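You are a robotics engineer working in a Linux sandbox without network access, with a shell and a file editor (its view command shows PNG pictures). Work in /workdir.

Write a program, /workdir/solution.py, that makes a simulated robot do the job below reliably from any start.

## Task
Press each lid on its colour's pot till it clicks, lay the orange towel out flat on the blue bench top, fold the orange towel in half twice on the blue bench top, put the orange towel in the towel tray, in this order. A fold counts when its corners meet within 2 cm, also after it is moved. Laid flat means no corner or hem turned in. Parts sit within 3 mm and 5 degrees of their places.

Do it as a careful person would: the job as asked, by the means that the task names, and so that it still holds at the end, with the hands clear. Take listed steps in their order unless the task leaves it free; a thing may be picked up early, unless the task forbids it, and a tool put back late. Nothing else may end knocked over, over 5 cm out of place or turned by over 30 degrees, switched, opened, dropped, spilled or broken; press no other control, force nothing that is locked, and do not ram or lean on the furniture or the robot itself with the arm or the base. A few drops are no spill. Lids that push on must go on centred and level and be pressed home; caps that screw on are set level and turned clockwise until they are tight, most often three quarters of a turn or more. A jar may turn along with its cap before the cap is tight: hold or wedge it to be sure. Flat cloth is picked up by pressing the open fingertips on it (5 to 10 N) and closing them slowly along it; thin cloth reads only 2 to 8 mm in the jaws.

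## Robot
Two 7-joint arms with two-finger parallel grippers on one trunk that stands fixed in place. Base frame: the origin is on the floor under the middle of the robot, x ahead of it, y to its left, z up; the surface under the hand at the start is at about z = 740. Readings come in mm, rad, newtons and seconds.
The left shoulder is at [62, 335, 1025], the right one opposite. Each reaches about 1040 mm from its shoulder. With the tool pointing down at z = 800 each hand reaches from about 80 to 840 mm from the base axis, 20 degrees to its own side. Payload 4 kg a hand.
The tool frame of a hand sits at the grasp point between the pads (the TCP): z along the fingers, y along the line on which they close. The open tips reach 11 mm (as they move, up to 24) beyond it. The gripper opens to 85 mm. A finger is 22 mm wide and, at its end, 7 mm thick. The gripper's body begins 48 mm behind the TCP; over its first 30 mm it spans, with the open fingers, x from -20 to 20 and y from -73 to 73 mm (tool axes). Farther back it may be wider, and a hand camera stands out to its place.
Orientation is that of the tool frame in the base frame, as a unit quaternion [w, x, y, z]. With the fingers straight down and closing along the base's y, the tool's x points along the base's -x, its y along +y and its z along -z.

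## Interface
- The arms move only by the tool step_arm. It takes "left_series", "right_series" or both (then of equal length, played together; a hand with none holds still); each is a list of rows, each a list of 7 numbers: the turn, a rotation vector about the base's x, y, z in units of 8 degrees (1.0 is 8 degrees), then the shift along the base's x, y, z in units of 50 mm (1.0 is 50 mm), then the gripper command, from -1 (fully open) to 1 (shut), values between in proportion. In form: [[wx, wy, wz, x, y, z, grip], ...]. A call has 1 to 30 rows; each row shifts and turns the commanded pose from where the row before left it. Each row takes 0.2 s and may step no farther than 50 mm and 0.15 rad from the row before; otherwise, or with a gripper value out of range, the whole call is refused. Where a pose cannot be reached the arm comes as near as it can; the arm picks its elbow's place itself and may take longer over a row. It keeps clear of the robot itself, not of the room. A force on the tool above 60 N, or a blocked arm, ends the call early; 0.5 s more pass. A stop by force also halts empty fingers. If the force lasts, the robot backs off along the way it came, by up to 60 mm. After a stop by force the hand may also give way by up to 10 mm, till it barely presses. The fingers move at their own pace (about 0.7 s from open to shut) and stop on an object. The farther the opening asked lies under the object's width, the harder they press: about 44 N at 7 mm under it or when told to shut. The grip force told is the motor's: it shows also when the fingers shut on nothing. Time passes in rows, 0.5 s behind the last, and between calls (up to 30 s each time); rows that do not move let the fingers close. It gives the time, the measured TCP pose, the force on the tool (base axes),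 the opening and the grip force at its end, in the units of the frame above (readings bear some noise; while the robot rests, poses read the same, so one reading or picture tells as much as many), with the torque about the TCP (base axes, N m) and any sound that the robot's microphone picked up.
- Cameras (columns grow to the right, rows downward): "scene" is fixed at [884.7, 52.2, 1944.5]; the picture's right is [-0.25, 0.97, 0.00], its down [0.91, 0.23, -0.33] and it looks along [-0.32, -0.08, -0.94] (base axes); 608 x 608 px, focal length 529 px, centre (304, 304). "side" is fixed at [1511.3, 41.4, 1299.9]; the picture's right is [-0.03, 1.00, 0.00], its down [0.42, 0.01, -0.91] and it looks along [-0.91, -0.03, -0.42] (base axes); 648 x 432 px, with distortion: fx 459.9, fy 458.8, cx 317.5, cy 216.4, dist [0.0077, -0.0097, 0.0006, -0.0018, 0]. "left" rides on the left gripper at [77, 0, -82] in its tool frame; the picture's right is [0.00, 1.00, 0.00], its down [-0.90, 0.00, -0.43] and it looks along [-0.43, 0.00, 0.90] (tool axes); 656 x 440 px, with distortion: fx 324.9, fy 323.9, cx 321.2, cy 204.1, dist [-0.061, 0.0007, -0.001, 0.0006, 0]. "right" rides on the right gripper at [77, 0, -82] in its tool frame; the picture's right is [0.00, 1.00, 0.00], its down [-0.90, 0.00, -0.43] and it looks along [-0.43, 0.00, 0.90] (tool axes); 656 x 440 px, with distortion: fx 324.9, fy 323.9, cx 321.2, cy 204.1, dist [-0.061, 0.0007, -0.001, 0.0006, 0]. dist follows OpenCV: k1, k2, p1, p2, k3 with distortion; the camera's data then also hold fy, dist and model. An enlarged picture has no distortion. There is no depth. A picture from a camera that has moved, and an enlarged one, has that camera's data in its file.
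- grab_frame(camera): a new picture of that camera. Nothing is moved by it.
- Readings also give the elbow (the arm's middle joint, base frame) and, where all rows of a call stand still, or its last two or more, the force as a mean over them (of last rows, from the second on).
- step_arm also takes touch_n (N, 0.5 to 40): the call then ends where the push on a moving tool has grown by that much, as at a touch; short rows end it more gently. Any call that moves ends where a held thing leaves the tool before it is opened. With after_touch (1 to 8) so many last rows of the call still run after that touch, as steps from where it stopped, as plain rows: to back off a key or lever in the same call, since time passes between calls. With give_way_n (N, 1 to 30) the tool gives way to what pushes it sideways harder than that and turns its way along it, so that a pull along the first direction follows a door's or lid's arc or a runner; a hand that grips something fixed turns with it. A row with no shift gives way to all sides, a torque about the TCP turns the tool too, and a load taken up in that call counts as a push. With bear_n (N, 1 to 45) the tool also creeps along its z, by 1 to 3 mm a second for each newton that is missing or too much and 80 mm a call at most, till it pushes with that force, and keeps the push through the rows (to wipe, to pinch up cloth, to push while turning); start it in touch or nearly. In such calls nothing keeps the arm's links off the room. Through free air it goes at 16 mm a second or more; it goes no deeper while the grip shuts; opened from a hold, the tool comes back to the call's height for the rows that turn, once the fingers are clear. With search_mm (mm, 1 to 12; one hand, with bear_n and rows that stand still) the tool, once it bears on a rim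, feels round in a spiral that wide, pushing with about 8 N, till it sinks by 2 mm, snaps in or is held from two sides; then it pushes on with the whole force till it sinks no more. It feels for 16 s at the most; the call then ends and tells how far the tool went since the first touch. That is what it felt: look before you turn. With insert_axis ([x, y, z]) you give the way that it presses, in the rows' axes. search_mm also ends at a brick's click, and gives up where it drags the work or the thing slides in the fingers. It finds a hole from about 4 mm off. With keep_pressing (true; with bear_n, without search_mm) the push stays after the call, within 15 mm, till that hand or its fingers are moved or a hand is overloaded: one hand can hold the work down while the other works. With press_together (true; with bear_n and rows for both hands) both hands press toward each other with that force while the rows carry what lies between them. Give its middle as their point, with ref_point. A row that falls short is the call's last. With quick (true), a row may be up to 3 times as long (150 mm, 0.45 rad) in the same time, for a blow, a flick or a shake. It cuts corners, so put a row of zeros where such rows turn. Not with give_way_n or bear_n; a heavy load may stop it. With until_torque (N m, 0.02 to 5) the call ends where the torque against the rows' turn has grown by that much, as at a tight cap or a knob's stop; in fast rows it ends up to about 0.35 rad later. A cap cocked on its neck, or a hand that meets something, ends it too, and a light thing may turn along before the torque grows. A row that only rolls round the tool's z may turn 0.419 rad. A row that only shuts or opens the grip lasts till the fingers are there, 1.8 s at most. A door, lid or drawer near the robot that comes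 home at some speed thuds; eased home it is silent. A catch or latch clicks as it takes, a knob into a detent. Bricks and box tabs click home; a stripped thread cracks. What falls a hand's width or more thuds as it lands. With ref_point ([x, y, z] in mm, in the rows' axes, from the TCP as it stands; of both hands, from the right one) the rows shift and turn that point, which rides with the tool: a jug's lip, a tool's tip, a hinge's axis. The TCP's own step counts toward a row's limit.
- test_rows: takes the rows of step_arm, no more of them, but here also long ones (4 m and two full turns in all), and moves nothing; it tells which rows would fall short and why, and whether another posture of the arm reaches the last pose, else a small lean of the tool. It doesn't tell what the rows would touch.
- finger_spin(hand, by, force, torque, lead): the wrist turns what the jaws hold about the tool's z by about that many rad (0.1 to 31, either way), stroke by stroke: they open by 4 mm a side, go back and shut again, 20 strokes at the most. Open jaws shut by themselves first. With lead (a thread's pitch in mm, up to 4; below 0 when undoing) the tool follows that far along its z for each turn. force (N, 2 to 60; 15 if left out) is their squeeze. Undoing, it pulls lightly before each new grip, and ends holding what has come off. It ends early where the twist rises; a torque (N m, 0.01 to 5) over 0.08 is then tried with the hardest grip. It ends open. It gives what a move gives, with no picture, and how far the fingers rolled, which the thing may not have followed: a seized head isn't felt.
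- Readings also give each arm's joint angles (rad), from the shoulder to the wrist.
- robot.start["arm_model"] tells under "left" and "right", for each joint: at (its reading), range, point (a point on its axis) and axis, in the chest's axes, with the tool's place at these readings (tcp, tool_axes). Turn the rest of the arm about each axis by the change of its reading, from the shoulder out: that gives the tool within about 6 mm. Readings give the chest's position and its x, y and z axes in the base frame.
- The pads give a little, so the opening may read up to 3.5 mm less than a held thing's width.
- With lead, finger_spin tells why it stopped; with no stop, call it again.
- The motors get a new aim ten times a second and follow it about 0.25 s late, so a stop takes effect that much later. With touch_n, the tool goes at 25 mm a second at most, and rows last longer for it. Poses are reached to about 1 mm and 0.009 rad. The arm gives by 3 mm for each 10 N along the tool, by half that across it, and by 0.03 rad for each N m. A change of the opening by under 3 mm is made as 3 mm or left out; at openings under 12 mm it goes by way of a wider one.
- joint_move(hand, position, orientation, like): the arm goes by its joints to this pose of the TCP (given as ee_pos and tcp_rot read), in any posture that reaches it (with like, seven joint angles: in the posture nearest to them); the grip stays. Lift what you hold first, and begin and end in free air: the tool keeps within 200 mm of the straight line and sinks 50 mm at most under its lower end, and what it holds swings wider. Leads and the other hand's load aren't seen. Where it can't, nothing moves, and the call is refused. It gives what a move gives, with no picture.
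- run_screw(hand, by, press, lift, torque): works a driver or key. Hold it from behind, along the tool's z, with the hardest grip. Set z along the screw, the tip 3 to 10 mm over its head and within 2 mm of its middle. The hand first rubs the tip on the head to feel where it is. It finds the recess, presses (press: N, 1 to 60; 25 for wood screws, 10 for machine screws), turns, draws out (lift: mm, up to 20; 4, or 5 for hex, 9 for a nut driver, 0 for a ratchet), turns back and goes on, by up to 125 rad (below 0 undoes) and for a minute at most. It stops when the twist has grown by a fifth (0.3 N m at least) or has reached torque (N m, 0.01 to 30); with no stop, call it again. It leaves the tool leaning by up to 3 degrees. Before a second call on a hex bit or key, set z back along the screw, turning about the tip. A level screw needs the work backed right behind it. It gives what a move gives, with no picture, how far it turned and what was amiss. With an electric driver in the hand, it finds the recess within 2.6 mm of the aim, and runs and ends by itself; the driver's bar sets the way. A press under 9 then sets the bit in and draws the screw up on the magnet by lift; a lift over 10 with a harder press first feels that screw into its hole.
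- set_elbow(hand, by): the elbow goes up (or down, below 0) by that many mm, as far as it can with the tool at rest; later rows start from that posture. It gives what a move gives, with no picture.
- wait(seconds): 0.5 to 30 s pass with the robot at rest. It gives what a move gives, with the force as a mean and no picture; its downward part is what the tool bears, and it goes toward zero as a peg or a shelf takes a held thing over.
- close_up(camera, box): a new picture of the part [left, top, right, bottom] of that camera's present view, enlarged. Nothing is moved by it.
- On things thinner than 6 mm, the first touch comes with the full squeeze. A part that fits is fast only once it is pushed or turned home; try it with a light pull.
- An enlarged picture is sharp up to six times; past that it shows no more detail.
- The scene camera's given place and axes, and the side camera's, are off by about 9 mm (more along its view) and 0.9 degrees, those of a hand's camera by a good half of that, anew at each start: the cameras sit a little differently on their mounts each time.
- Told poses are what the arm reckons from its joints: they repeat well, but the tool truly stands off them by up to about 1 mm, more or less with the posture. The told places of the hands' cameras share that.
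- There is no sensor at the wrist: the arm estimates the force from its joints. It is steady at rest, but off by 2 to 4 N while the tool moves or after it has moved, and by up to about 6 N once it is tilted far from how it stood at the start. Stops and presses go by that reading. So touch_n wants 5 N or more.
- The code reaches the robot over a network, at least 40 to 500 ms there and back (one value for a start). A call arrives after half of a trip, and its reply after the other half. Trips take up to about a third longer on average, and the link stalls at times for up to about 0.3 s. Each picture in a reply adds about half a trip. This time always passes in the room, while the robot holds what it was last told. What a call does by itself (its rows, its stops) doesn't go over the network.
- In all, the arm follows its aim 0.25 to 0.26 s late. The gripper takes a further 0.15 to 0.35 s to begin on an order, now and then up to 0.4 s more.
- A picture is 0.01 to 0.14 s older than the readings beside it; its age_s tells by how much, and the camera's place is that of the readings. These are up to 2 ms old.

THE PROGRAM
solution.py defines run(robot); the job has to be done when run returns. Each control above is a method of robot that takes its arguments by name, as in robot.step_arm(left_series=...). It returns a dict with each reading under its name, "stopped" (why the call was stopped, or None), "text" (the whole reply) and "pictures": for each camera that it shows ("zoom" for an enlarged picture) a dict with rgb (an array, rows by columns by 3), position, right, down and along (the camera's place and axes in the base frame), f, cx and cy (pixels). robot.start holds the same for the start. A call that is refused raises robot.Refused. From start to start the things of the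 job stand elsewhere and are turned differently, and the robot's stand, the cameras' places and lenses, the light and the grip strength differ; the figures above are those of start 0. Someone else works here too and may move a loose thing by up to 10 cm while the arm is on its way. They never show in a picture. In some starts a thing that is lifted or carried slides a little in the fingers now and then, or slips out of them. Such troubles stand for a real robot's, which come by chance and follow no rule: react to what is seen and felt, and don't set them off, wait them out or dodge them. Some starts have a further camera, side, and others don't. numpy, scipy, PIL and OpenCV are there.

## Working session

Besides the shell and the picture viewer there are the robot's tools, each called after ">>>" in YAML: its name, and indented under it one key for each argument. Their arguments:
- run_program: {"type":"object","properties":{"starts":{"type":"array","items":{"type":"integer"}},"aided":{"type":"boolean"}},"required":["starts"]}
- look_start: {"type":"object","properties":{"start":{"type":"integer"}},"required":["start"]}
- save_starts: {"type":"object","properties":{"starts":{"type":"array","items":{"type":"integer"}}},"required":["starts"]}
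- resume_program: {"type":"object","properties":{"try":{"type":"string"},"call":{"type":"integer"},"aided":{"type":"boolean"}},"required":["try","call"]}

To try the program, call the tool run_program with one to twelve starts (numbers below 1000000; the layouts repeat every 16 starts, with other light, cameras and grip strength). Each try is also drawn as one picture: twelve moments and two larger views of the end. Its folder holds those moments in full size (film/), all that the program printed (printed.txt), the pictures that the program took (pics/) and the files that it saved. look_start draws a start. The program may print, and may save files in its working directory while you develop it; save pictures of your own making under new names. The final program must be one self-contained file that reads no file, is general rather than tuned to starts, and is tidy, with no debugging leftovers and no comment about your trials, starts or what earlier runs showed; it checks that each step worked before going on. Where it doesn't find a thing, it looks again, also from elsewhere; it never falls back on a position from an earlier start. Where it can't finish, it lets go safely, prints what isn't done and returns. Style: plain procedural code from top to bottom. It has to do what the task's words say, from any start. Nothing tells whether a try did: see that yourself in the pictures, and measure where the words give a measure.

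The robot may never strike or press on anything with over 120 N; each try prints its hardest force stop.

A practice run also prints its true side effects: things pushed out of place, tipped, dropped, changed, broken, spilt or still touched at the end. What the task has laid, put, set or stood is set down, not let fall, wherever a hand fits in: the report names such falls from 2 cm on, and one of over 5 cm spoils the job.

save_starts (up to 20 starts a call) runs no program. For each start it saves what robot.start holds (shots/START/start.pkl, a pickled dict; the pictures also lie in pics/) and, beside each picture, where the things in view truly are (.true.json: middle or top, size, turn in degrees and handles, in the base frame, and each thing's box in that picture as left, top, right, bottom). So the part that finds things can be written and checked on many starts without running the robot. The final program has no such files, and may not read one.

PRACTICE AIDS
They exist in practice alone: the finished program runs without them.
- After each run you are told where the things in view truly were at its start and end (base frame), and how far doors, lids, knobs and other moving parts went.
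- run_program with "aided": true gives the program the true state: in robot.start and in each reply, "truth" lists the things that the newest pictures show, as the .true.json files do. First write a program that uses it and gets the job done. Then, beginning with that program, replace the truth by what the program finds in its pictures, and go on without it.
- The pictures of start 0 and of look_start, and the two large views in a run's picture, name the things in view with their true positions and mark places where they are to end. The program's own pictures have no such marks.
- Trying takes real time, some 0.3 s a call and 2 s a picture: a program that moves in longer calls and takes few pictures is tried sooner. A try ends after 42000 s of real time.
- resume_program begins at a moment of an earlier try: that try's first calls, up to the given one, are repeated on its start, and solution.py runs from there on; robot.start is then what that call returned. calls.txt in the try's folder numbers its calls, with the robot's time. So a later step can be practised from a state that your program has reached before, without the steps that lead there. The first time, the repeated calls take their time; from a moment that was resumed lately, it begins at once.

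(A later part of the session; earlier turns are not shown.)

View /workdir/v/a.png

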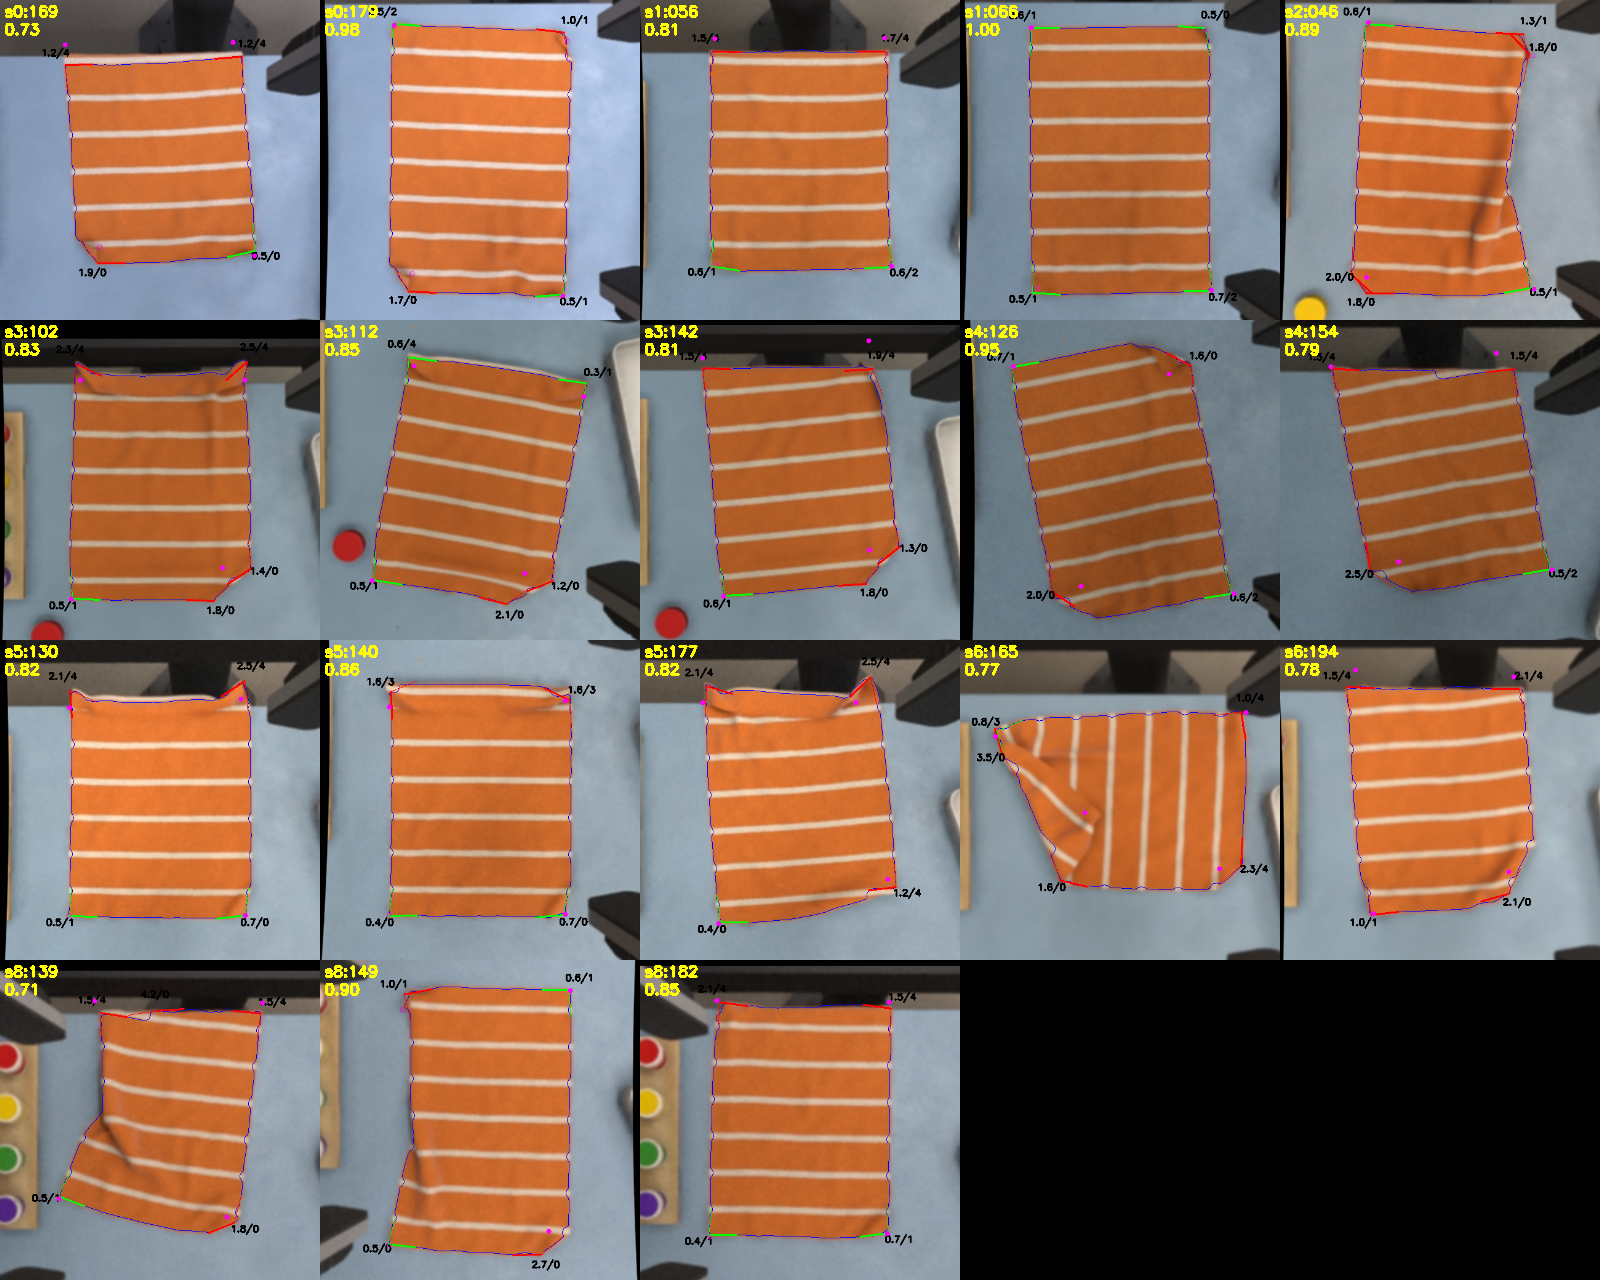

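```bash
cd /workdir; cat > dev/tri.py <<'E'
import sys,glob,re,numpy as np
for run in sorted(glob.glob('/workdir/runs/'+sys.argv[1])):
    print('==',run[14:]); tw=None; t=0; ex=''
    for l in open(run+'/trace.txt'):
        m=re.search(r' t=([\d.]+)',l)
        if m: t=float(m[1])
        if l.startswith('     towel'): tw=np.array(eval(l[11:l.index('open')]))
        if l.startswith('## examine'):
            f=re.findall(r'\]\), array\(\[([^\]]*)\]',l); ex=max(map(float,f[0].split(','))) if f else None
        if l.startswith('## ACTION'): print(' ',int(t),re.sub(r'array|\s+','',l[10:])[:70])
        if l.startswith('## pinched'):
            p=np.array(re.search(r'\[([^\]]*)\]',l)[1].split(),float); d=np.linalg.norm(tw[:,:2]-p,axis=1) if tw is not None else [0]
            print('       ',int(t),l.split()[2][0],'corner',np.argmin(d),int(min(d)),'flaw',ex,l[l.index(' w '):].strip())
        if l.startswith(('## LOST','## taut')): print('       ',l[3:20].strip())
        if l.startswith('## peaks'): print('       ',re.sub(r'array\(\[[^\]]*\]\),|np.float64|\s+','',l[3:])[:150])
E
python3 dev/tri.py '012_*'
```

```text
== 012_start0
  24 triangle
        44 l corner 3 5 flaw 0.54 w 2.8 g 5.2 lean 0
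        79 r corner 0 1 flaw 1.49 w 2.8 g 9.3 lean 0
        taut True 372 [-0
        peaksleft[425.65.][(0.5,(0.99),238),(1.2,(0.38),360),(1.5,(-0.12),392),(1.5,(0.29),410),(1.7,(-0.48),97),(1.9,(0.87),80),(2.7,(-0.62),265),(2.8,(-0.37
        123 r corner 2 9 flaw 0.4 w 1.0 g 1.7 lean 1
        144 r corner 2 11 flaw 0.61 w 1.0 g 2.3 lean 12
        166 r corner 2 6 flaw 0.48 w 2.4 g 5.0 lean 8
        LOST
  193 triangle
        210 l corner 1 55 flaw 0.88 w 2.8 g 9.4 lean 10
        240 r corner 3 21 flaw 0.75 w 2.8 g 43.3 lean 1
        taut False 386 [
        peaksleft[426.81.][(0.7,(0.94),202),(0.9,(-0.24),257),(1.2,(0.43),364),(1.5,(-0.42),89),(1.5,(-0.58),52),(2.5,(1.0),286)]
  280 triangle
        306 r corner 0 9 flaw 0.6 w 2.4 g 8.7 lean 0
        340 l corner 2 58 flaw 1.62 w 5.2 g 11.4 lean 0
        taut False 389 [
        peaksright[425.-276.][(0.5,(0.99),223),(1.5,(0.81),73),(1.5,(0.69),158),(1.6,(0.66),377),(1.7,(0.1),59),(1.8,(0.72),34),(2.3,(-0.57),293)]
        382 l corner 1 4 flaw 0.42 w 3.1 g 5.4 lean 22
        taut False 229 [
  413 draw
  439 ('hem',[(([369.,23.]),1.0),(([355.,-257.]),0.5)])
        465 r corner 0 4 flaw 0.32 w 2.1 g 0.9 lean 0
        LOST
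== 012_start1
  21 triangle
        41 l corner 3 5 flaw 0.47 w 2.9 g 7.3 lean 1
        71 r corner 1 9 flaw 1.53 w 4.3 g 36.9 lean 1
        taut False 386 [-
        peaksleft[426.229.][(0.5,(0.99),236),(1.2,(0.45),383),(1.5,(0.57),142),(1.5,(0.76),79),(1.7,(0.88),67),(2.0,(-0.51),267)]
        113 r corner 2 10 flaw 0.54 w 3.6 g 11.7 lean 20
        taut False 230 [-
  142 draw
        190 l corner 3 123 flaw 0.54 w 2.9 g 5.7 lean 0
        190 r corner 1 121 flaw 0.54 w 3.6 g 11.4 lean 19
        LOST fold
== 012_start2
  23 ('hem',[(([714.,72.]),1.2),(([513.,201.]),0.4)])
        43 l corner 3 4 flaw 0.36 w 2.8 g 6.1 lean 1
        60 r corner 2 32 flaw 0.81 w 2.4 g 11.0 lean 14
        taut True 189 [ 1
  90 draw
  119 ('hem',[(([787.,172.]),0.5),(([794.,-96.]),2.0)])
        145 r corner 1 11 flaw 1.71 w 2.8 g 5.3 lean 11
        167 l corner 0 7 flaw 0.39 w 1.8 g 2.0 lean 9
        LOST
  196 triangle
        221 r corner 0 14 flaw 0.44 w 1.8 g 1.9 lean 1
        LOST
  239 triangle
        263 r corner 0 10 flaw 0.47 w 3.1 g 7.2 lean 1
        293 l corner 2 51 flaw 0.46 w 3.8 g 25.1 lean 0
        taut False 381 [-
        peaksright[426.-138.][(1.2,(0.95),144),(1.2,(0.56),84),(1.3,(0.8),41),(1.3,(0.98),135),(1.7,(-0.54),320),(2.1,(0.98),386),(2.5,(1.0),44)]
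== 012_start3
  20 triangle
        38 l corner 3 3 flaw 0.67 w 3.9 g 7.8 lean 0
        68 r corner 0 52 flaw 0.43 w 4.3 g 11.0 lean 0
        taut True 359 [-0
        peaksleft[325.206.][(0.6,(0.98),225),(1.5,(0.52),134),(1.5,(0.85),66),(1.9,(0.71),71),(2.1,(0.64),454),(2.7,(1.0),326)]
        110 r corner 2 8 flaw 0.46 w 1.2 g 1.5 lean 1
        130 r corner 2 8 flaw 0.44 w 3.5 g 10.1 lean 2
        taut False 222 [
  159 ('hem',[(([586.,-92.]),0.5),(([538.,137.]),0.5)])
        172 l corner 0 7 flaw 0.4 w 1.2 g 41.8 lean 1
        192 l corner 0 7 flaw 0.3 w 2.3 g 10.3 lean 0
        217 r corner 1 7 flaw 0.35 w 2.7 g 4.2 lean 0
        taut False 224 [
  247 draw
  274 ('hem',[(([369.,206.]),0.3),(([327.,-82.]),0.6)])
        299 r corner 1 6 flaw 1.04 w 7.0 g 22.3 lean 0
        320 l corner 0 14 flaw 0.33 w 3.1 g 14.0 lean 1
        taut False 231 [-
  351 draw
== 012_start4
  20 triangle
        39 l corner 3 6 flaw 0.93 w 6.4 g 9.1 lean 0
        73 r corner 1 71 flaw 1.34 w 4.0 g 4.0 lean 1
        taut False 389 [
        peaksleft[375.181.][(0.6,(0.99),219),(1.2,(-0.81),143),(1.9,(0.84),405),(1.9,(0.95),74),(2.4,(-0.38),361),(2.9,(0.83),37)]
        115 r corner 2 10 flaw 0.49 w 1.5 g 1.4 lean 0
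        130 r corner 2 7 flaw 0.46 w 0.0 g 18.7 lean 0
        146 r corner 2 6 flaw 0.59 w 0.0 g 18.8 lean 1
        162 r corner 2 6 flaw 0.43 w 0.0 g 18.8 lean 0
  179 ('hem',[(([596.,150.]),0.7),(([380.,234.]),2.0)])
        200 l corner 3 48 flaw 1.5 w 3.3 g 4.7 lean 0
        221 r corner 2 8 flaw 0.5 w 1.5 g 1.7 lean 0
        240 r corner 2 10 flaw 0.61 w 2.9 g 3.6 lean 4
        taut True 182 [-0
  271 draw
  298 ('hem',[(([370.,-211.]),0.7),(([365.,78.]),2.0)])
        318 l corner 3 24 flaw 1.95 w 4.4 g 3.4 lean 0
        339 r corner 2 5 flaw 0.42 w 3.3 g 3.8 lean 0
        taut False 226 [-
  370 draw
== 012_start5
  24 triangle
        45 r corner 0 46 flaw 0.83 w 3.9 g 34.8 lean 0
        79 l corner 2 10 flaw 0.98 w 3.1 g 6.2 lean 1
        taut True 349 [-0
        peaksright[375.-230.][(0.5,(0.92),220),(1.2,(0.79),357),(1.5,(-0.75),126),(1.6,(-0.28),91),(2.2,(0.95),73),(2.6,(-0.61),308),(3.6,(-0.08),44)]
        120 l corner 1 9 flaw 0.39 w 2.7 g 9.2 lean 10
        taut False 231 [-
  148 triangle
        171 r corner 3 8 flaw 0.49 w 3.1 g 5.4 lean 0
        204 l corner 1 8 flaw 0.57 w 3.1 g 8.6 lean 0
        taut False 390 [-
        peaksright[376.-250.][(0.6,(0.99),249),(1.2,(0.1),347),(1.5,(0.83),406),(1.6,(0.64),38),(1.7,(0.71),121),(1.9,(0.57),67),(1.9,(0.85),63),(2.0,(0.99),3
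        243 l corner 2 8 flaw 0.48 w 1.2 g 1.1 lean 4
        260 l corner 2 9 flaw 0.55 w 1.6 g 34.6 lean 8
        275 l corner 2 4 flaw 0.64 w 2.0 g 34.8 lean 14
        taut False 228 [
  303 draw
  329 ('hem',[(([744.,-219.]),0.4),(([742.,64.]),0.7)])
        345 l corner 1 8 flaw 0.59 w 2.7 g 7.2 lean 5
        364 r corner 0 9 flaw 0.39 w 0.8 g 1.8 lean 0
        387 r corner 0 9 flaw 0.58 w 2.7 g 5.8 lean 1
        taut False 221 [
  417 draw
== 012_start6
  23 triangle
        49 r corner 2 18 flaw 1.36 w 10.5 g 25.0 lean 1
        85 l corner 0 37 flaw 2.02 w 7.6 g 11.6 lean 0
        taut False 385 [-
        peaksright[376.-206.][(0.4,(-0.32),333),(0.6,(1.0),186),(1.4,(-0.15),57),(1.5,(0.89),391),(2.1,(-0.64),285),(2.1,(-0.98),98)]
  129 triangle
        148 l corner 1 9 flaw 0.38 w 3.2 g 2.8 lean 0
        186 r corner 3 10 flaw 1.26 w 4.3 g 4.9 lean 0
        taut False 388 [
        peaksleft[375.182.][(0.4,(1.0),184),(1.7,(0.99),47),(2.2,(0.99),316),(2.4,(0.87),426),(2.6,(0.91),51)]
  223 triangle
        237 l corner 0 8 flaw 0.41 w 0.0 g 20.5 lean 1
        253 l corner 0 8 flaw 0.41 w 0.0 g 20.0 lean 0
        270 l corner 0 8 flaw 0.34 w 1.1 g 24.5 lean 1
        287 l corner 0 7 flaw 0.31 w 0.0 g 20.3 lean 0
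        310 r corner 3 22 flaw 1.36 w 4.1 g 25.1 lean 0
        345 l corner 0 11 flaw 0.46 w 4.9 g 3.2 lean 0
        taut True 351 [ 0
        peaksright[374.-189.][(1.4,(0.62),116),(1.5,(0.36),394),(1.5,(0.03),373),(1.8,(0.02),361),(1.9,(-0.59),210),(2.3,(-0.54),49),(3.7,(1.0),78)]
  390 ('hem',[(([299.,172.]),1.0),(([550.,172.]),2.0)])
        418 r corner 1 35 flaw 2.15 w 3.2 g 3.0 lean 0
        440 l corner 0 9 flaw 0.43 w 5.1 g 2.7 lean 0
        taut True 176 [ 1
  470 ('hem',[(([634.,-149.]),1.0),(([599.,76.]),2.0)])
        491 l corner 3 31 flaw 2.1 w 3.5 g 3.7 lean 0
        512 r corner 2 6 flaw 0.84 w 4.9 g 4.5 lean 1
        taut True 163 [ 1
== 012_start8
  30 triangle
        55 r corner 0 47 flaw 1.28 w 4.1 g 8.1 lean 0
        91 l corner 2 7 flaw 1.0 w 7.8 g 15.6 lean 1
        taut True 356 [-1
        peaksright[325.-301.][(0.4,(0.92),241),(1.3,(0.99),340),(1.4,(0.9),61),(1.5,(0.73),82),(1.6,(-0.94),159),(2.3,(-0.51),298),(2.5,(0.7),356)]
        129 l corner 1 5 flaw 0.38 w 2.2 g 39.8 lean 8
        taut False 229 [-
  158 triangle
        177 r corner 3 19 flaw 0.58 w 3.0 g 8.4 lean 0
        212 l corner 1 21 flaw 0.95 w 3.3 g 4.3 lean 1
        taut False 391 [-
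        peaksright[324.-319.][(0.5,(-0.05),339),(0.6,(0.98),235),(1.2,(0.72),68),(1.2,(0.35),402),(2.0,(0.98),305),(2.5,(0.8),39),(2.6,(0.62),66),(2.9,(0.86),
        253 l corner 2 8 flaw 0.56 w 1.5 g 0.9 lean 1
        268 l corner 2 7 flaw 0.44 w 0.0 g 32.3 lean 1
        290 l corner 2 8 flaw 0.54 w 1.1 g 1.2 lean 1
        312 l corner 2 9 flaw 0.65 w 3.0 g 5.0 lean 0
        taut False 224 [-
  342 draw
  371 ('hem',[(([287.,-260.]),1.0),(([280.,9.]),0.6)])
        396 l corner 2 5 flaw 0.42 w 3.0 g 5.3 lean 1
        427 r corner 3 27 flaw 0.58 w 3.7 g 6.5 lean 0
        taut True 195 [-1
  457 draw
```

```bash
cd /workdir; ls; wc -l src/*.py dev/*.py; cat build.py; cat src/00*.py src/10_motion.py
```

```text
build.py
dev
pics
runs
shots
solution.py
src
start0
v
  215 src/10_motion.py
   76 src/20_seeing.py
  239 src/30_lids.py
  142 src/40_towelsight.py
  224 src/50_handling.py
  154 src/60_spread.py
    7 src/90_run.py
   12 dev/brief.py
   36 dev/calib.py
   31 dev/calib2.py
   89 dev/common.py
   10 dev/crop.py
   24 dev/exp1.py
   42 dev/exp2.py
   50 dev/exp3.py
   11 dev/exp4.py
    8 dev/exp5.py
   11 dev/exp6.py
   10 dev/exp7.py
    8 dev/exp8.py
   18 dev/exp9.py
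   16 dev/layouts.py
  137 dev/lib.py
   16 dev/ov.py
   13 dev/pinches.py
   18 dev/sheet.py
   17 dev/show.py
   39 dev/tracer.py
   15 dev/tri.py
   36 dev/viz.py
   13 dev/zoom.py
 1737 total
"""build.py [final] [runfile]: joins src/*.py into solution.py"""
import sys,glob,re
final='final' in sys.argv
alt=[a for a in sys.argv[1:] if a.endswith('.py')]
files=sorted(glob.glob('/workdir/src/[0-9]*.py'))
text=''.join(open(f).read() for f in files)+''.join('\n\n'+open(f).read() for f in alt)
if final: text=''.join(l for l in text.splitlines(True) if not l.rstrip().endswith('#dev'))
else: text=text.replace('import cv2\n',"import sys; sys.path.insert(0,'/workdir/dev')\nfrom tracer import Trace\nnote=lambda *a:None\nimport cv2\n",1)
open('/workdir/solution.py','w').write(text)
compile(text,'solution.py','exec'); print(len(text.splitlines()),'lines')
"""Caps the four paint pots, then spreads the towel, folds it twice and lays it in the tray.

Lengths are in mm and angles in degrees, in the base frame. A pose of a hand is an array of seven:
the place of its TCP (3), the lean of its fingers toward x and y (2), its yaw and its opening.
"""
import cv2
import numpy as np
from scipy.optimize import least_squares
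from scipy.spatial.transform import Rotation

HANDS = ("left", "right")
SIDE = {"left": 1, "right": -1}
OTHER = {"left": "right", "right": "left"}
SHOULDER = {"left": np.array([62.0, 335.0, 1025.0]), "right": np.array([62.0, -335.0, 1025.0])}
UPPER_ARM, FOREARM, HAND_LENGTH = 421.0, 314.0, 310.0
FINGERS_DOWN = np.diag([-1.0, 1.0, -1.0])
CAMERA_PLACE = np.array([77.0, 0.0, -82.0])
SIGHT_LINE = np.array([-0.391, 0.0, 0.921])   # through a hand camera's picture, a little above its middle
UP = np.array([0.0, 0.0, 1.0])
BENCH = 740.0
OPEN = 85.0

state = {}   # the robot, its latest reply, and what has been found out about the room
aim = {}     # the pose that each hand was last brought to
mount = {}   # how each hand camera sits off its told place: a shift and a turn in tool axes


class Trouble(Exception):
    """The job cannot go on."""


# ---------------------------------------------------------------- geometry

def length(vector):
    return float(np.linalg.norm(vector))


def unit(vector):
    return np.asarray(vector, float) / max(length(vector), 1e-9)


def heading(angle):
    return np.array([np.cos(np.radians(angle)), np.sin(np.radians(angle))])


def left_of(direction):
    return np.array([-direction[1], direction[0]])


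def angle_of(vector):
    return float(np.degrees(np.arctan2(vector[1], vector[0])))


def wrap(angle, period=360):
    return (angle + period / 2) % period - period / 2


def bearing(hand, place):
    """The direction from the hand's shoulder to a place."""
    return angle_of(np.asarray(place)[:2] - SHOULDER[hand][:2])


def pose(place, z, yaw, opening, lean=(0, 0)):
    return np.array([place[0], place[1], z, lean[0], lean[1], yaw, opening], float)


def shifted(old, shift=(0, 0, 0), opening=None):
    new = old.copy()
    new[:len(shift)] += shift
    if opening is not None:
        new[6] = opening
    return new


def tool_axes(at):
    lean = Rotation.from_rotvec([at[4], -at[3], 0], degrees=True)
    return (lean * Rotation.from_euler("z", at[5], degrees=True)).as_matrix() @ FINGERS_DOWN


def tip_reach(opening):
    """How far the fingertips stand beyond the TCP."""
    return np.sqrt(57.15 ** 2 - (opening / 2 - 6) ** 2) - 32.85


def within_reach(hand, at):
    """Whether the arm gets there with its elbow up, neither stretched out nor too bent at the wrist."""
    fingers = tool_axes(at)[:, 2]
    wrist = at[:3] - HAND_LENGTH * fingers - SHOULDER[hand]
    far = length(wrist)
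    if not 260 < far < 712:
        return False
    bend = np.arccos((FOREARM ** 2 + far ** 2 - UPPER_ARM ** 2) / (2 * FOREARM * far))
    rise = np.arctan2(wrist[2], length(wrist[:2])) - bend
    forearm = np.append(unit(wrist[:2]) * np.cos(rise), np.sin(rise))
    return forearm @ fingers > np.cos(np.radians(103))


def leant_out(hand, at):
    """The pose with its fingers leant away from the shoulder, or toward it, as far as reaching it takes."""
    outward = heading(bearing(hand, at))
    for lean in sorted(range(-30, 80, 2), key=abs):
        new = shifted(at, [0, 0, 0, *(lean * outward)])
        if within_reach(hand, new):
            return new
    return at


# ---------------------------------------------------------------- motion

def reading(hand, name):
    return np.array(state["reply"][hand + "_" + name], float)


def measured_axes(hand):
    return Rotation.from_quat(np.roll(reading(hand, "tcp_rot"), -1)).as_matrix()


def adopt_measured_pose(hand):
    axes = measured_axes(hand)
    lean = unit(axes[:2, 2]) * np.degrees(np.arccos(np.clip(-axes[2, 2], -1, 1)))
    upright = Rotation.from_rotvec([-lean[1], lean[0], 0], degrees=True).as_matrix() @ axes
    yaw = aim[hand][5] + wrap(angle_of(-upright[:, 0]) - aim[hand][5])
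    aim[hand] = np.array([*reading(hand, "ee_pos"), *lean, yaw, aim[hand][6]])


def row_between(old, new):
    turn = Rotation.from_matrix(tool_axes(new) @ tool_axes(old).T).as_rotvec(degrees=True)
    grip = np.clip(1 - 2 * new[6] / OPEN, -1, 1)
    return [float(value) for value in (*(turn / 8), *((new[:3] - old[:3]) / 50), grip)]


def move(*legs, step=45.0, **options):
    """Moves through the legs and tells whether the end was reached.

    A leg is a dict of poses by hand. It may also set its own "step" a row, or its least number of "rows".
    """
    hands = [hand for hand in HANDS if any(hand in leg for leg in legs)]
    track = [{hand: aim[hand] for hand in hands}]
    for leg in legs:
        start = track[-1]
        change = {hand: leg.get(hand, start[hand]) - start[hand] for hand in hands}
        rows = max(max(length(way[:3]) / leg.get("step", step), (length(way[3:5]) + abs(way[5])) / 8)
                   for way in change.values())
        rows = max(leg.get("rows", 1), int(np.ceil(rows - 1e-6)))
        for row in range(1, rows + 1):
            track.append({hand: shifted(start[hand], way[:6] * row / rows, start[hand][6] + way[6])
                          for hand, way in change.items()})
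    state["told"] = ""
    for first in range(0, len(track) - 1, 30):
        part = track[first:first + 31]
        series = {hand + "_series": [row_between(old[hand], new[hand]) for old, new in zip(part, part[1:])]
                  for hand in hands}
        state["reply"] = state["robot"].step_arm(**series, **options)
        state["told"] += state["reply"]["text"]
        aim.update(part[-1])
        cut_short = bool(state["reply"]["stopped"]) or "out of reach" in state["reply"]["text"]
        if cut_short:
            break
    for hand in hands:
        adopt_measured_pose(hand)
    return not cut_short


def set_opening(hands, opening):
    move({hand: shifted(aim[hand], opening=opening) for hand in hands})


def swing_to(hand, at):
    """Goes to a pose in free air by the joints, which also brings the elbow up."""
    posture = [-np.radians(bearing(hand, at)), 0.45, 0.0, 1.5, 0.0, 1.2, 0.0]
    orientation = np.roll(Rotation.from_matrix(tool_axes(at)).as_quat(), 1)
    try:
        state["reply"] = state["robot"].joint_move(
            hand=hand, position=at[:3].tolist(), orientation=orientation.tolist(), like=posture)
    except state["robot"].Refused:
        return False
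    aim[hand] = shifted(at, opening=aim[hand][6])
    adopt_measured_pose(hand)
    return length(aim[hand][:3] - at[:3]) < 10


def travel(hand, to, height=870.0):
    """Takes an empty hand to a pose, crossing the bench at a safe height."""
    def raised(at):
        return leant_out(hand, shifted(at, [0, 0, max(0.0, height - at[2])]))

    legs = [{hand: raised(aim[hand])}] if aim[hand][2] < height - 1 else []
    legs += [{hand: raised(to)}] if to[2] < height - 1 else []
    if move(*legs, {hand: to}):
        return True
    move({hand: shifted(aim[hand], [0, 0, max(0.0, 930 - aim[hand][2])])})
    above = raised(shifted(to, [0, 0, max(0.0, 930 - to[2])]))
    return swing_to(hand, above) and move({hand: to})


def rest_pose(hand):
    place = SHOULDER[hand][:2] + [330, SIDE[hand] * 220]
    return pose(place, 1000, bearing(hand, place) + 180, OPEN)


def park(hand):
    travel(hand, rest_pose(hand))


def take_over(robot):
    """Starts both arms off from their resting places with the elbows up."""
    state.clear()
    state.update(robot=robot, reply=robot.start, told="")
    for hand in HANDS:
        aim[hand] = pose((0, 0), 0, 180, OPEN)
        mount[hand] = np.zeros(6)
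        adopt_measured_pose(hand)
    for hand in HANDS:
        if not swing_to(hand, rest_pose(hand)):
            park(hand)cat: 'src/00*.py': No such file or directory
```

```bash
cd /workdir; cat src/20_seeing.py src/30_lids.py
```

```text
# ---------------------------------------------------------------- seeing

def view_pose(hand, target, distance, turn=0.0):
    """The pose whose camera looks at a point from that distance, as steeply as the arm's reach lets it."""
    outward = bearing(hand, target)
    for extra in range(0, 60, 3):
        lean = 23 * heading(outward + turn) + extra * heading(outward)
        at = pose((0, 0), 0, outward + 180 + turn, OPEN, lean)
        at[:3] = target - tool_axes(at) @ (CAMERA_PLACE + distance * SIGHT_LINE)
        if within_reach(hand, at):
            break
    return at


def snap(hand):
    """A picture from the hand's camera, with the camera's place and axes put right."""
    move({hand: aim[hand]})
    picture = state["robot"].grab_frame(camera=hand)["pictures"][hand]
    tool = measured_axes(hand)
    told_axes = np.column_stack([picture["right"], picture["down"], picture["along"]])
    smooth = cv2.GaussianBlur(picture["rgb"], (0, 0), 0.8).astype(np.float32) / 255
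    return {
        "hand": hand, "tool": tool, "rgb": smooth, "hsv": cv2.cvtColor(smooth, cv2.COLOR_RGB2HSV),
        "place": np.array(picture["position"]) + tool @ mount[hand][:3],
        "axes": Rotation.from_rotvec(tool @ mount[hand][3:]).as_matrix() @ told_axes,
        "lens": np.array([[picture["f"], 0, picture["cx"]],
                          [0, picture.get("fy", picture["f"]), picture["cy"]], [0, 0, 1]], float),
        "distortion": np.array(picture.get("dist", np.zeros(5)), float)}


def look(hand, place, z, distance, turn=0.0):
    travel(hand, view_pose(hand, np.array([place[0], place[1], z]), distance, turn))
    return snap(hand)


def on_level(view, pixels, z):
    """Where the rays through these pixels meet the level z."""
    flat = cv2.undistortPoints(np.reshape(pixels, (-1, 1, 2)).astype(float), view["lens"], view["distortion"])
    rays = np.column_stack([flat[:, 0], np.ones(len(flat))]) @ view["axes"].T
    return view["place"][:2] + rays[:, :2] * (z - view["place"][2]) / np.minimum(rays[:, 2:], -0.05)


def to_pixels(view, points):
    local = (np.reshape(points, (-1, 3)) - view["place"]) @ view["axes"]
    flat = local[:, :2] / np.maximum(local[:, 2:], 1.0)
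    square = np.minimum((flat ** 2).sum(1, keepdims=True), 3.0)
    k1, k2, p1, p2, k3 = view["distortion"]
    bent = flat * (1 + square * (k1 + square * (k2 + square * k3)) + 2 * flat @ [[p2], [p1]]) + square * [p2, p1]
    return bent * np.diag(view["lens"])[:2] + view["lens"][:2, 2]


def sample(view, image, points):
    """The values of an image of this view at some points of the room."""
    columns, rows = np.round(to_pixels(view, points)).astype(int).T
    return image[rows.clip(0, image.shape[0] - 1), columns.clip(0, image.shape[1] - 1)]


def outlines(mask, least_area):
    found = cv2.findContours(mask.astype(np.uint8), cv2.RETR_EXTERNAL, cv2.CHAIN_APPROX_NONE)[0]
    return [outline[:, 0] for outline in found if cv2.contourArea(outline) > least_area]


def tinted(hsv, hue, spread, least_saturation):
    return (np.abs(wrap(hsv[..., 0] - hue)) < spread) & (hsv[..., 1] > least_saturation) & (hsv[..., 2] > 0.1)


def fit_circle(points):
    """Centre, radius and scatter of the circle through some points."""
    middle = points.mean(0)
    offsets = points - middle
    terms = np.column_stack([2 * offsets, np.ones(len(points))])
    centre = middle + np.linalg.lstsq(terms, (offsets ** 2).sum(1), rcond=None)[0][:2]
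    radii = np.linalg.norm(points - centre, axis=1)
    return centre, radii.mean(), radii.std()


# ---------------------------------------------------------------- pots and lids

PAINTS = {"red": (1, 10, 0.42), "yellow": (50, 12, 0.55), "green": (110, 30, 0.35), "purple": (270, 28, 0.35)}
POT_TOP, PAINT_RADIUS = BENCH + 46, 17.9
LID_MIDDLE, LID_RADIUS = BENCH + 6, 24.5
POT_SIDE_SPOTS = [(480, -420), (720, -420), (420, -620), (650, -620), (450, -220), (720, -220)]


def discs(view, colour, z, radius, tolerance):
    """Centres of the round patches of a colour that would have about that radius at the level z."""
    mask = tinted(view["hsv"], *PAINTS[colour]).astype(np.uint8)
    centres = []
    for outline in outlines(cv2.morphologyEx(mask, cv2.MORPH_OPEN, np.ones((3, 3))), 120):
        centre, size, scatter = fit_circle(on_level(view, outline, z))
        if abs(size / radius - 1) < tolerance and scatter < 0.055 * radius:
            centres.append(centre)
    return centres


def colour_at(view, colour, place, z):
    """Whether a lid's colour shows all round a place, as it does when the lid lies there."""
    ring = [np.append(place + 17 * heading(angle), z) for angle in range(0, 360, 30)]
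    return sample(view, tinted(view["hsv"], *PAINTS[colour][:2], 0.2), ring).mean() > 0.8


def nearest(places, to, within):
    close = [place for place in places if length(place - to) < within]
    return min(close, key=lambda place: length(place - to)) if close else None


def note_lids(view):
    """Remembers the lids that lie on the bench in this view; gives those seen."""
    seen = {}
    for colour in PAINTS:
        for centre in discs(view, colour, LID_MIDDLE, LID_RADIUS + 0.7, 0.09):
            if all(length(centre - pot) > 45 for pot in state["pots"].values()):
                seen[colour] = centre
    state["lids"].update(seen)
    return seen


def find_pots():
    pots = state["pots"]
    for turn in (0, 70, -70):
        for spot in POT_SIDE_SPOTS:
            view = look("right", spot, POT_TOP, 420, turn)
            for colour in PAINTS:
                for centre in discs(view, colour, POT_TOP, PAINT_RADIUS, 0.13):
                    pots.setdefault(colour, centre)
            if len(pots) == len(PAINTS):
                return
    raise Trouble("not all pots were found")


def calibrate(hand, viewpoints):
    """Finds how a hand's camera sits on its mount by looking at the open pots from several sides.

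    The right hand also measures where the pots stand; the left one takes their places as given.
    """
    colours = list(PAINTS)
    pots = np.array([state["pots"][colour] for colour in colours])
    sightings = []
    for count, (offset, distance, turn) in enumerate(viewpoints, 1):
        view = look(hand, pots.mean(0) + offset, POT_TOP, distance, turn)
        for index, colour in enumerate(colours):
            centre = nearest(discs(view, colour, POT_TOP, PAINT_RADIUS, 0.15), pots[index], 35)
            if centre is not None:
                sightings.append((index, view, np.append(centre, POT_TOP) - view["place"]))
        if count >= 5 and len(sightings) >= 16:
            break
    if len(sightings) < 6:
        raise Trouble(f"the {hand} camera does not see the pots")

    def misfit(guess):
        misses = [guess[:3] / 20, guess[3:6] * 40, guess[6:] * (0.001 if hand == "right" else 10)]
        for index, view, ray in sightings:
            place = view["place"] + view["tool"] @ guess[:3]
            ray = Rotation.from_rotvec(view["tool"] @ guess[3:6]).apply(ray)
            hit = place + ray * (POT_TOP - place[2]) / ray[2]
            misses.append(hit[:2] - pots[index] - guess[6:].reshape(-1, 2)[index])
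        return np.concatenate(misses)

    best = least_squares(misfit, np.zeros(6 + pots.size), x_scale="jac", loss="soft_l1").x
    note('calib', hand, len(sightings), np.round(best[:3], 1), np.round(np.degrees(best[3:6]), 2), 'rms', misfit(best)[14:].std().round(2), np.round(pots + best[6:].reshape(-1, 2), 1).tolist())  #dev
    mount[hand] = best[:6]
    state["pots"] = dict(zip(colours, pots + best[6:].reshape(-1, 2)))


def survey():
    state.update(pots={}, lids={})
    find_pots()
    calibrate("right", [((0, -70), 190, -90), ((0, 40), 260, -80), ((0, 0), 380, 0), ((0, -40), 230, 90),
                        ((0, 70), 190, 80), ((70, 0), 220, 40), ((-70, 0), 220, -40)])
    for spot in POT_SIDE_SPOTS[:2]:
        note_lids(look("right", spot, BENCH, 430))
    park("right")
    move({"right": shifted(aim["right"], [-100, -60, 0])})
    calibrate("left", [((0, 0), 330, 0), ((0, 20), 230, -50), ((0, 0), 280, 60), ((-40, 30), 200, 10),
                       ((60, 30), 260, -20), ((0, 60), 300, 30), ((-60, 0), 320, -60)])
    park("left")


def find_lid(colour):
    """Looks round until the lid is seen on the bench: where it lay last, then all over this side."""
    spots = [state["lids"].pop(colour)] if colour in state["lids"] else []
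    for turn in (0, 70, -70):
        for spot in spots + POT_SIDE_SPOTS:
            if colour in note_lids(look("right", spot, BENCH, 430, turn)):
                return
    raise Trouble(f"the {colour} lid was not found")


def lid_grip(colour):
    """The pose that takes a lid by its rim with the most room for the fingers.

    A far lid is reached by leaning about the closing line, which keeps it level between the pads.
    """
    lid = state["lids"][colour]
    pots = np.array(list(state["pots"].values()))
    middle, along = pots.mean(0), np.linalg.svd(pots - pots.mean(0))[2][0]
    rack = [(middle + along * way, 32, 42) for way in np.arange(-140, 141, 20)]
    others = [(place, LID_RADIUS, 42) for name, place in state["lids"].items() if name != colour]
    obstacles = rack + others + [(pot, LID_RADIUS + 8, 68) for pot in pots]
    choices = []
    for turn in range(-90, 91, 10):
        yaw = bearing("right", lid) + 180 + turn
        closing, across = heading(yaw + 90), heading(yaw + 180)
        room = min(length(np.maximum(np.abs([(place - lid) @ closing, (place - lid) @ across]) - [span, 11], 0))
                   - radius for place, radius, span in obstacles)
        for lean in range(0, 46, 3):
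            at = pose(lid, BENCH + 2.5 + 11 * np.sin(np.radians(lean)), yaw, 64, lean * across)
            at[:3] -= tool_axes(at)[:, 2] * tip_reach(2 * LID_RADIUS)
            if within_reach("right", at) and within_reach("right", shifted(at, [0, 0, 90])):
                choices.append((min(room, 15) - 0.3 * lean - 0.02 * abs(turn), at))
                break
    if not choices:
        raise Trouble(f"the {colour} lid is out of reach")
    return max(choices, key=lambda choice: choice[0])[1]


def holds_lid():
    return abs(reading("right", "gripper_width") - 2 * LID_RADIUS + 1) < 4


def pick_lid(colour):
    """Takes a lid off the bench; gives the pose it was taken in, or None."""
    if colour not in state["lids"]:
        find_lid(colour)
    for _ in range(4):
        expected = state["lids"][colour]
        travel("right", shifted(lid_grip(colour), [0, 0, 90], OPEN))
        if colour not in note_lids(snap("right")):
            if not any(colour in note_lids(look("right", expected, BENCH, 240, turn)) for turn in (60, -60)):
                find_lid(colour)
        if length(state["lids"][colour] - expected) > 15:
            continue
        grip = lid_grip(colour)
        note('lid', colour, np.round(state['lids'][colour], 1), np.round(grip, 1))  #dev
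        travel("right", shifted(grip, [0, 0, 24]), height=grip[2] + 70)
        if colour_at(snap("right"), colour, state["lids"][colour], BENCH + 12):
            break
    else:
        return None
    move({"right": grip}, step=5, touch_n=7)
    if reading("right", "ee_pos")[2] < grip[2] + 4:
        set_opening(["right"], 0)
        if holds_lid():
            return grip
        set_opening(["right"], grip[6])
    move({"right": shifted(aim["right"], [0, 0, 90])})
    return None


def heard_click():
    return any("heard" in line and ("snap" in line or "click" in line) for line in state["told"].splitlines())


def press_down(most, stroke):
    """Pushes down in short strokes till there is a click or that many newtons; tells whether it clicked."""
    for _ in range(8):
        if heard_click() or reading("right", "ft_force")[2] > most:
            break
        if not move({"right": shifted(aim["right"], [0, 0, -stroke])}, step=stroke / 2):
            break
    return heard_click()


def set_lid_on(colour, grip):
    """Carries the held lid to its pot and seats it; gives None if it was lost, else whether it clicked."""
    lid, pot = state["lids"].pop(colour), state["pots"][colour]
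    turn = wrap(bearing("right", pot) - bearing("right", lid))
    spin = Rotation.from_euler("z", turn, degrees=True).as_matrix()[:2, :2]
    seat = pose(pot + spin @ (grip[:2] - lid), grip[2] + POT_TOP - BENCH, grip[5] + turn, 0, spin @ grip[3:5])
    lifted = shifted(aim["right"], [0, 0, POT_TOP - BENCH + 12])
    aside = shifted(seat, [*(45 * heading(seat[5])), 14])
    clicked = None
    if move({"right": lifted}, {"right": aside}, step=30) and holds_lid():
        seen = nearest(discs(snap("right"), colour, POT_TOP, PAINT_RADIUS, 0.1), pot, 120)
        note('pot', colour, np.round(pot, 1), seen)  #dev
        if seen is not None and length(seen - pot) > 3:
            seat = shifted(seat, seen - pot)
            state["pots"][colour] = seen
        if move({"right": shifted(seat, [0, 0, 12])}, {"right": shifted(seat, [0, 0, 3])}, step=15) and holds_lid():
            move({"right": shifted(seat, [0, 0, -12])}, step=2, touch_n=6)
            clicked = press_down(9, 2.5)
    set_opening(["right"], grip[6])
    move({"right": shifted(aim["right"], [0, 0, 45])})
    return clicked


def press_lid_home(colour):
    """Presses the middle of a seated lid with the shut fingertips; tells whether it clicked."""
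    pot = state["pots"][colour]
    on_top = pose(pot, POT_TOP + 5 + tip_reach(0), bearing("right", pot) + 180, 0)
    if not travel("right", shifted(on_top, [0, 0, 30]), height=on_top[2] + 30):
        return False
    set_opening(["right"], 0)
    move({"right": shifted(on_top, [0, 0, 8])}, step=15)
    move({"right": shifted(on_top, [0, 0, -3])}, step=3, touch_n=6)
    clicked = press_down(44, 3.5)
    move({"right": shifted(on_top, [0, 0, 60])})
    return clicked


def cap_pot(colour):
    for _ in range(5):
        grip = pick_lid(colour)
        clicked = None if grip is None else set_lid_on(colour, grip)
        if clicked is not None and (clicked or press_lid_home(colour)):
            return
    raise Trouble(f"the {colour} lid did not click onto its pot")


def cap_pots():
    for colour in PAINTS:
        cap_pot(colour)
    park("right")
```

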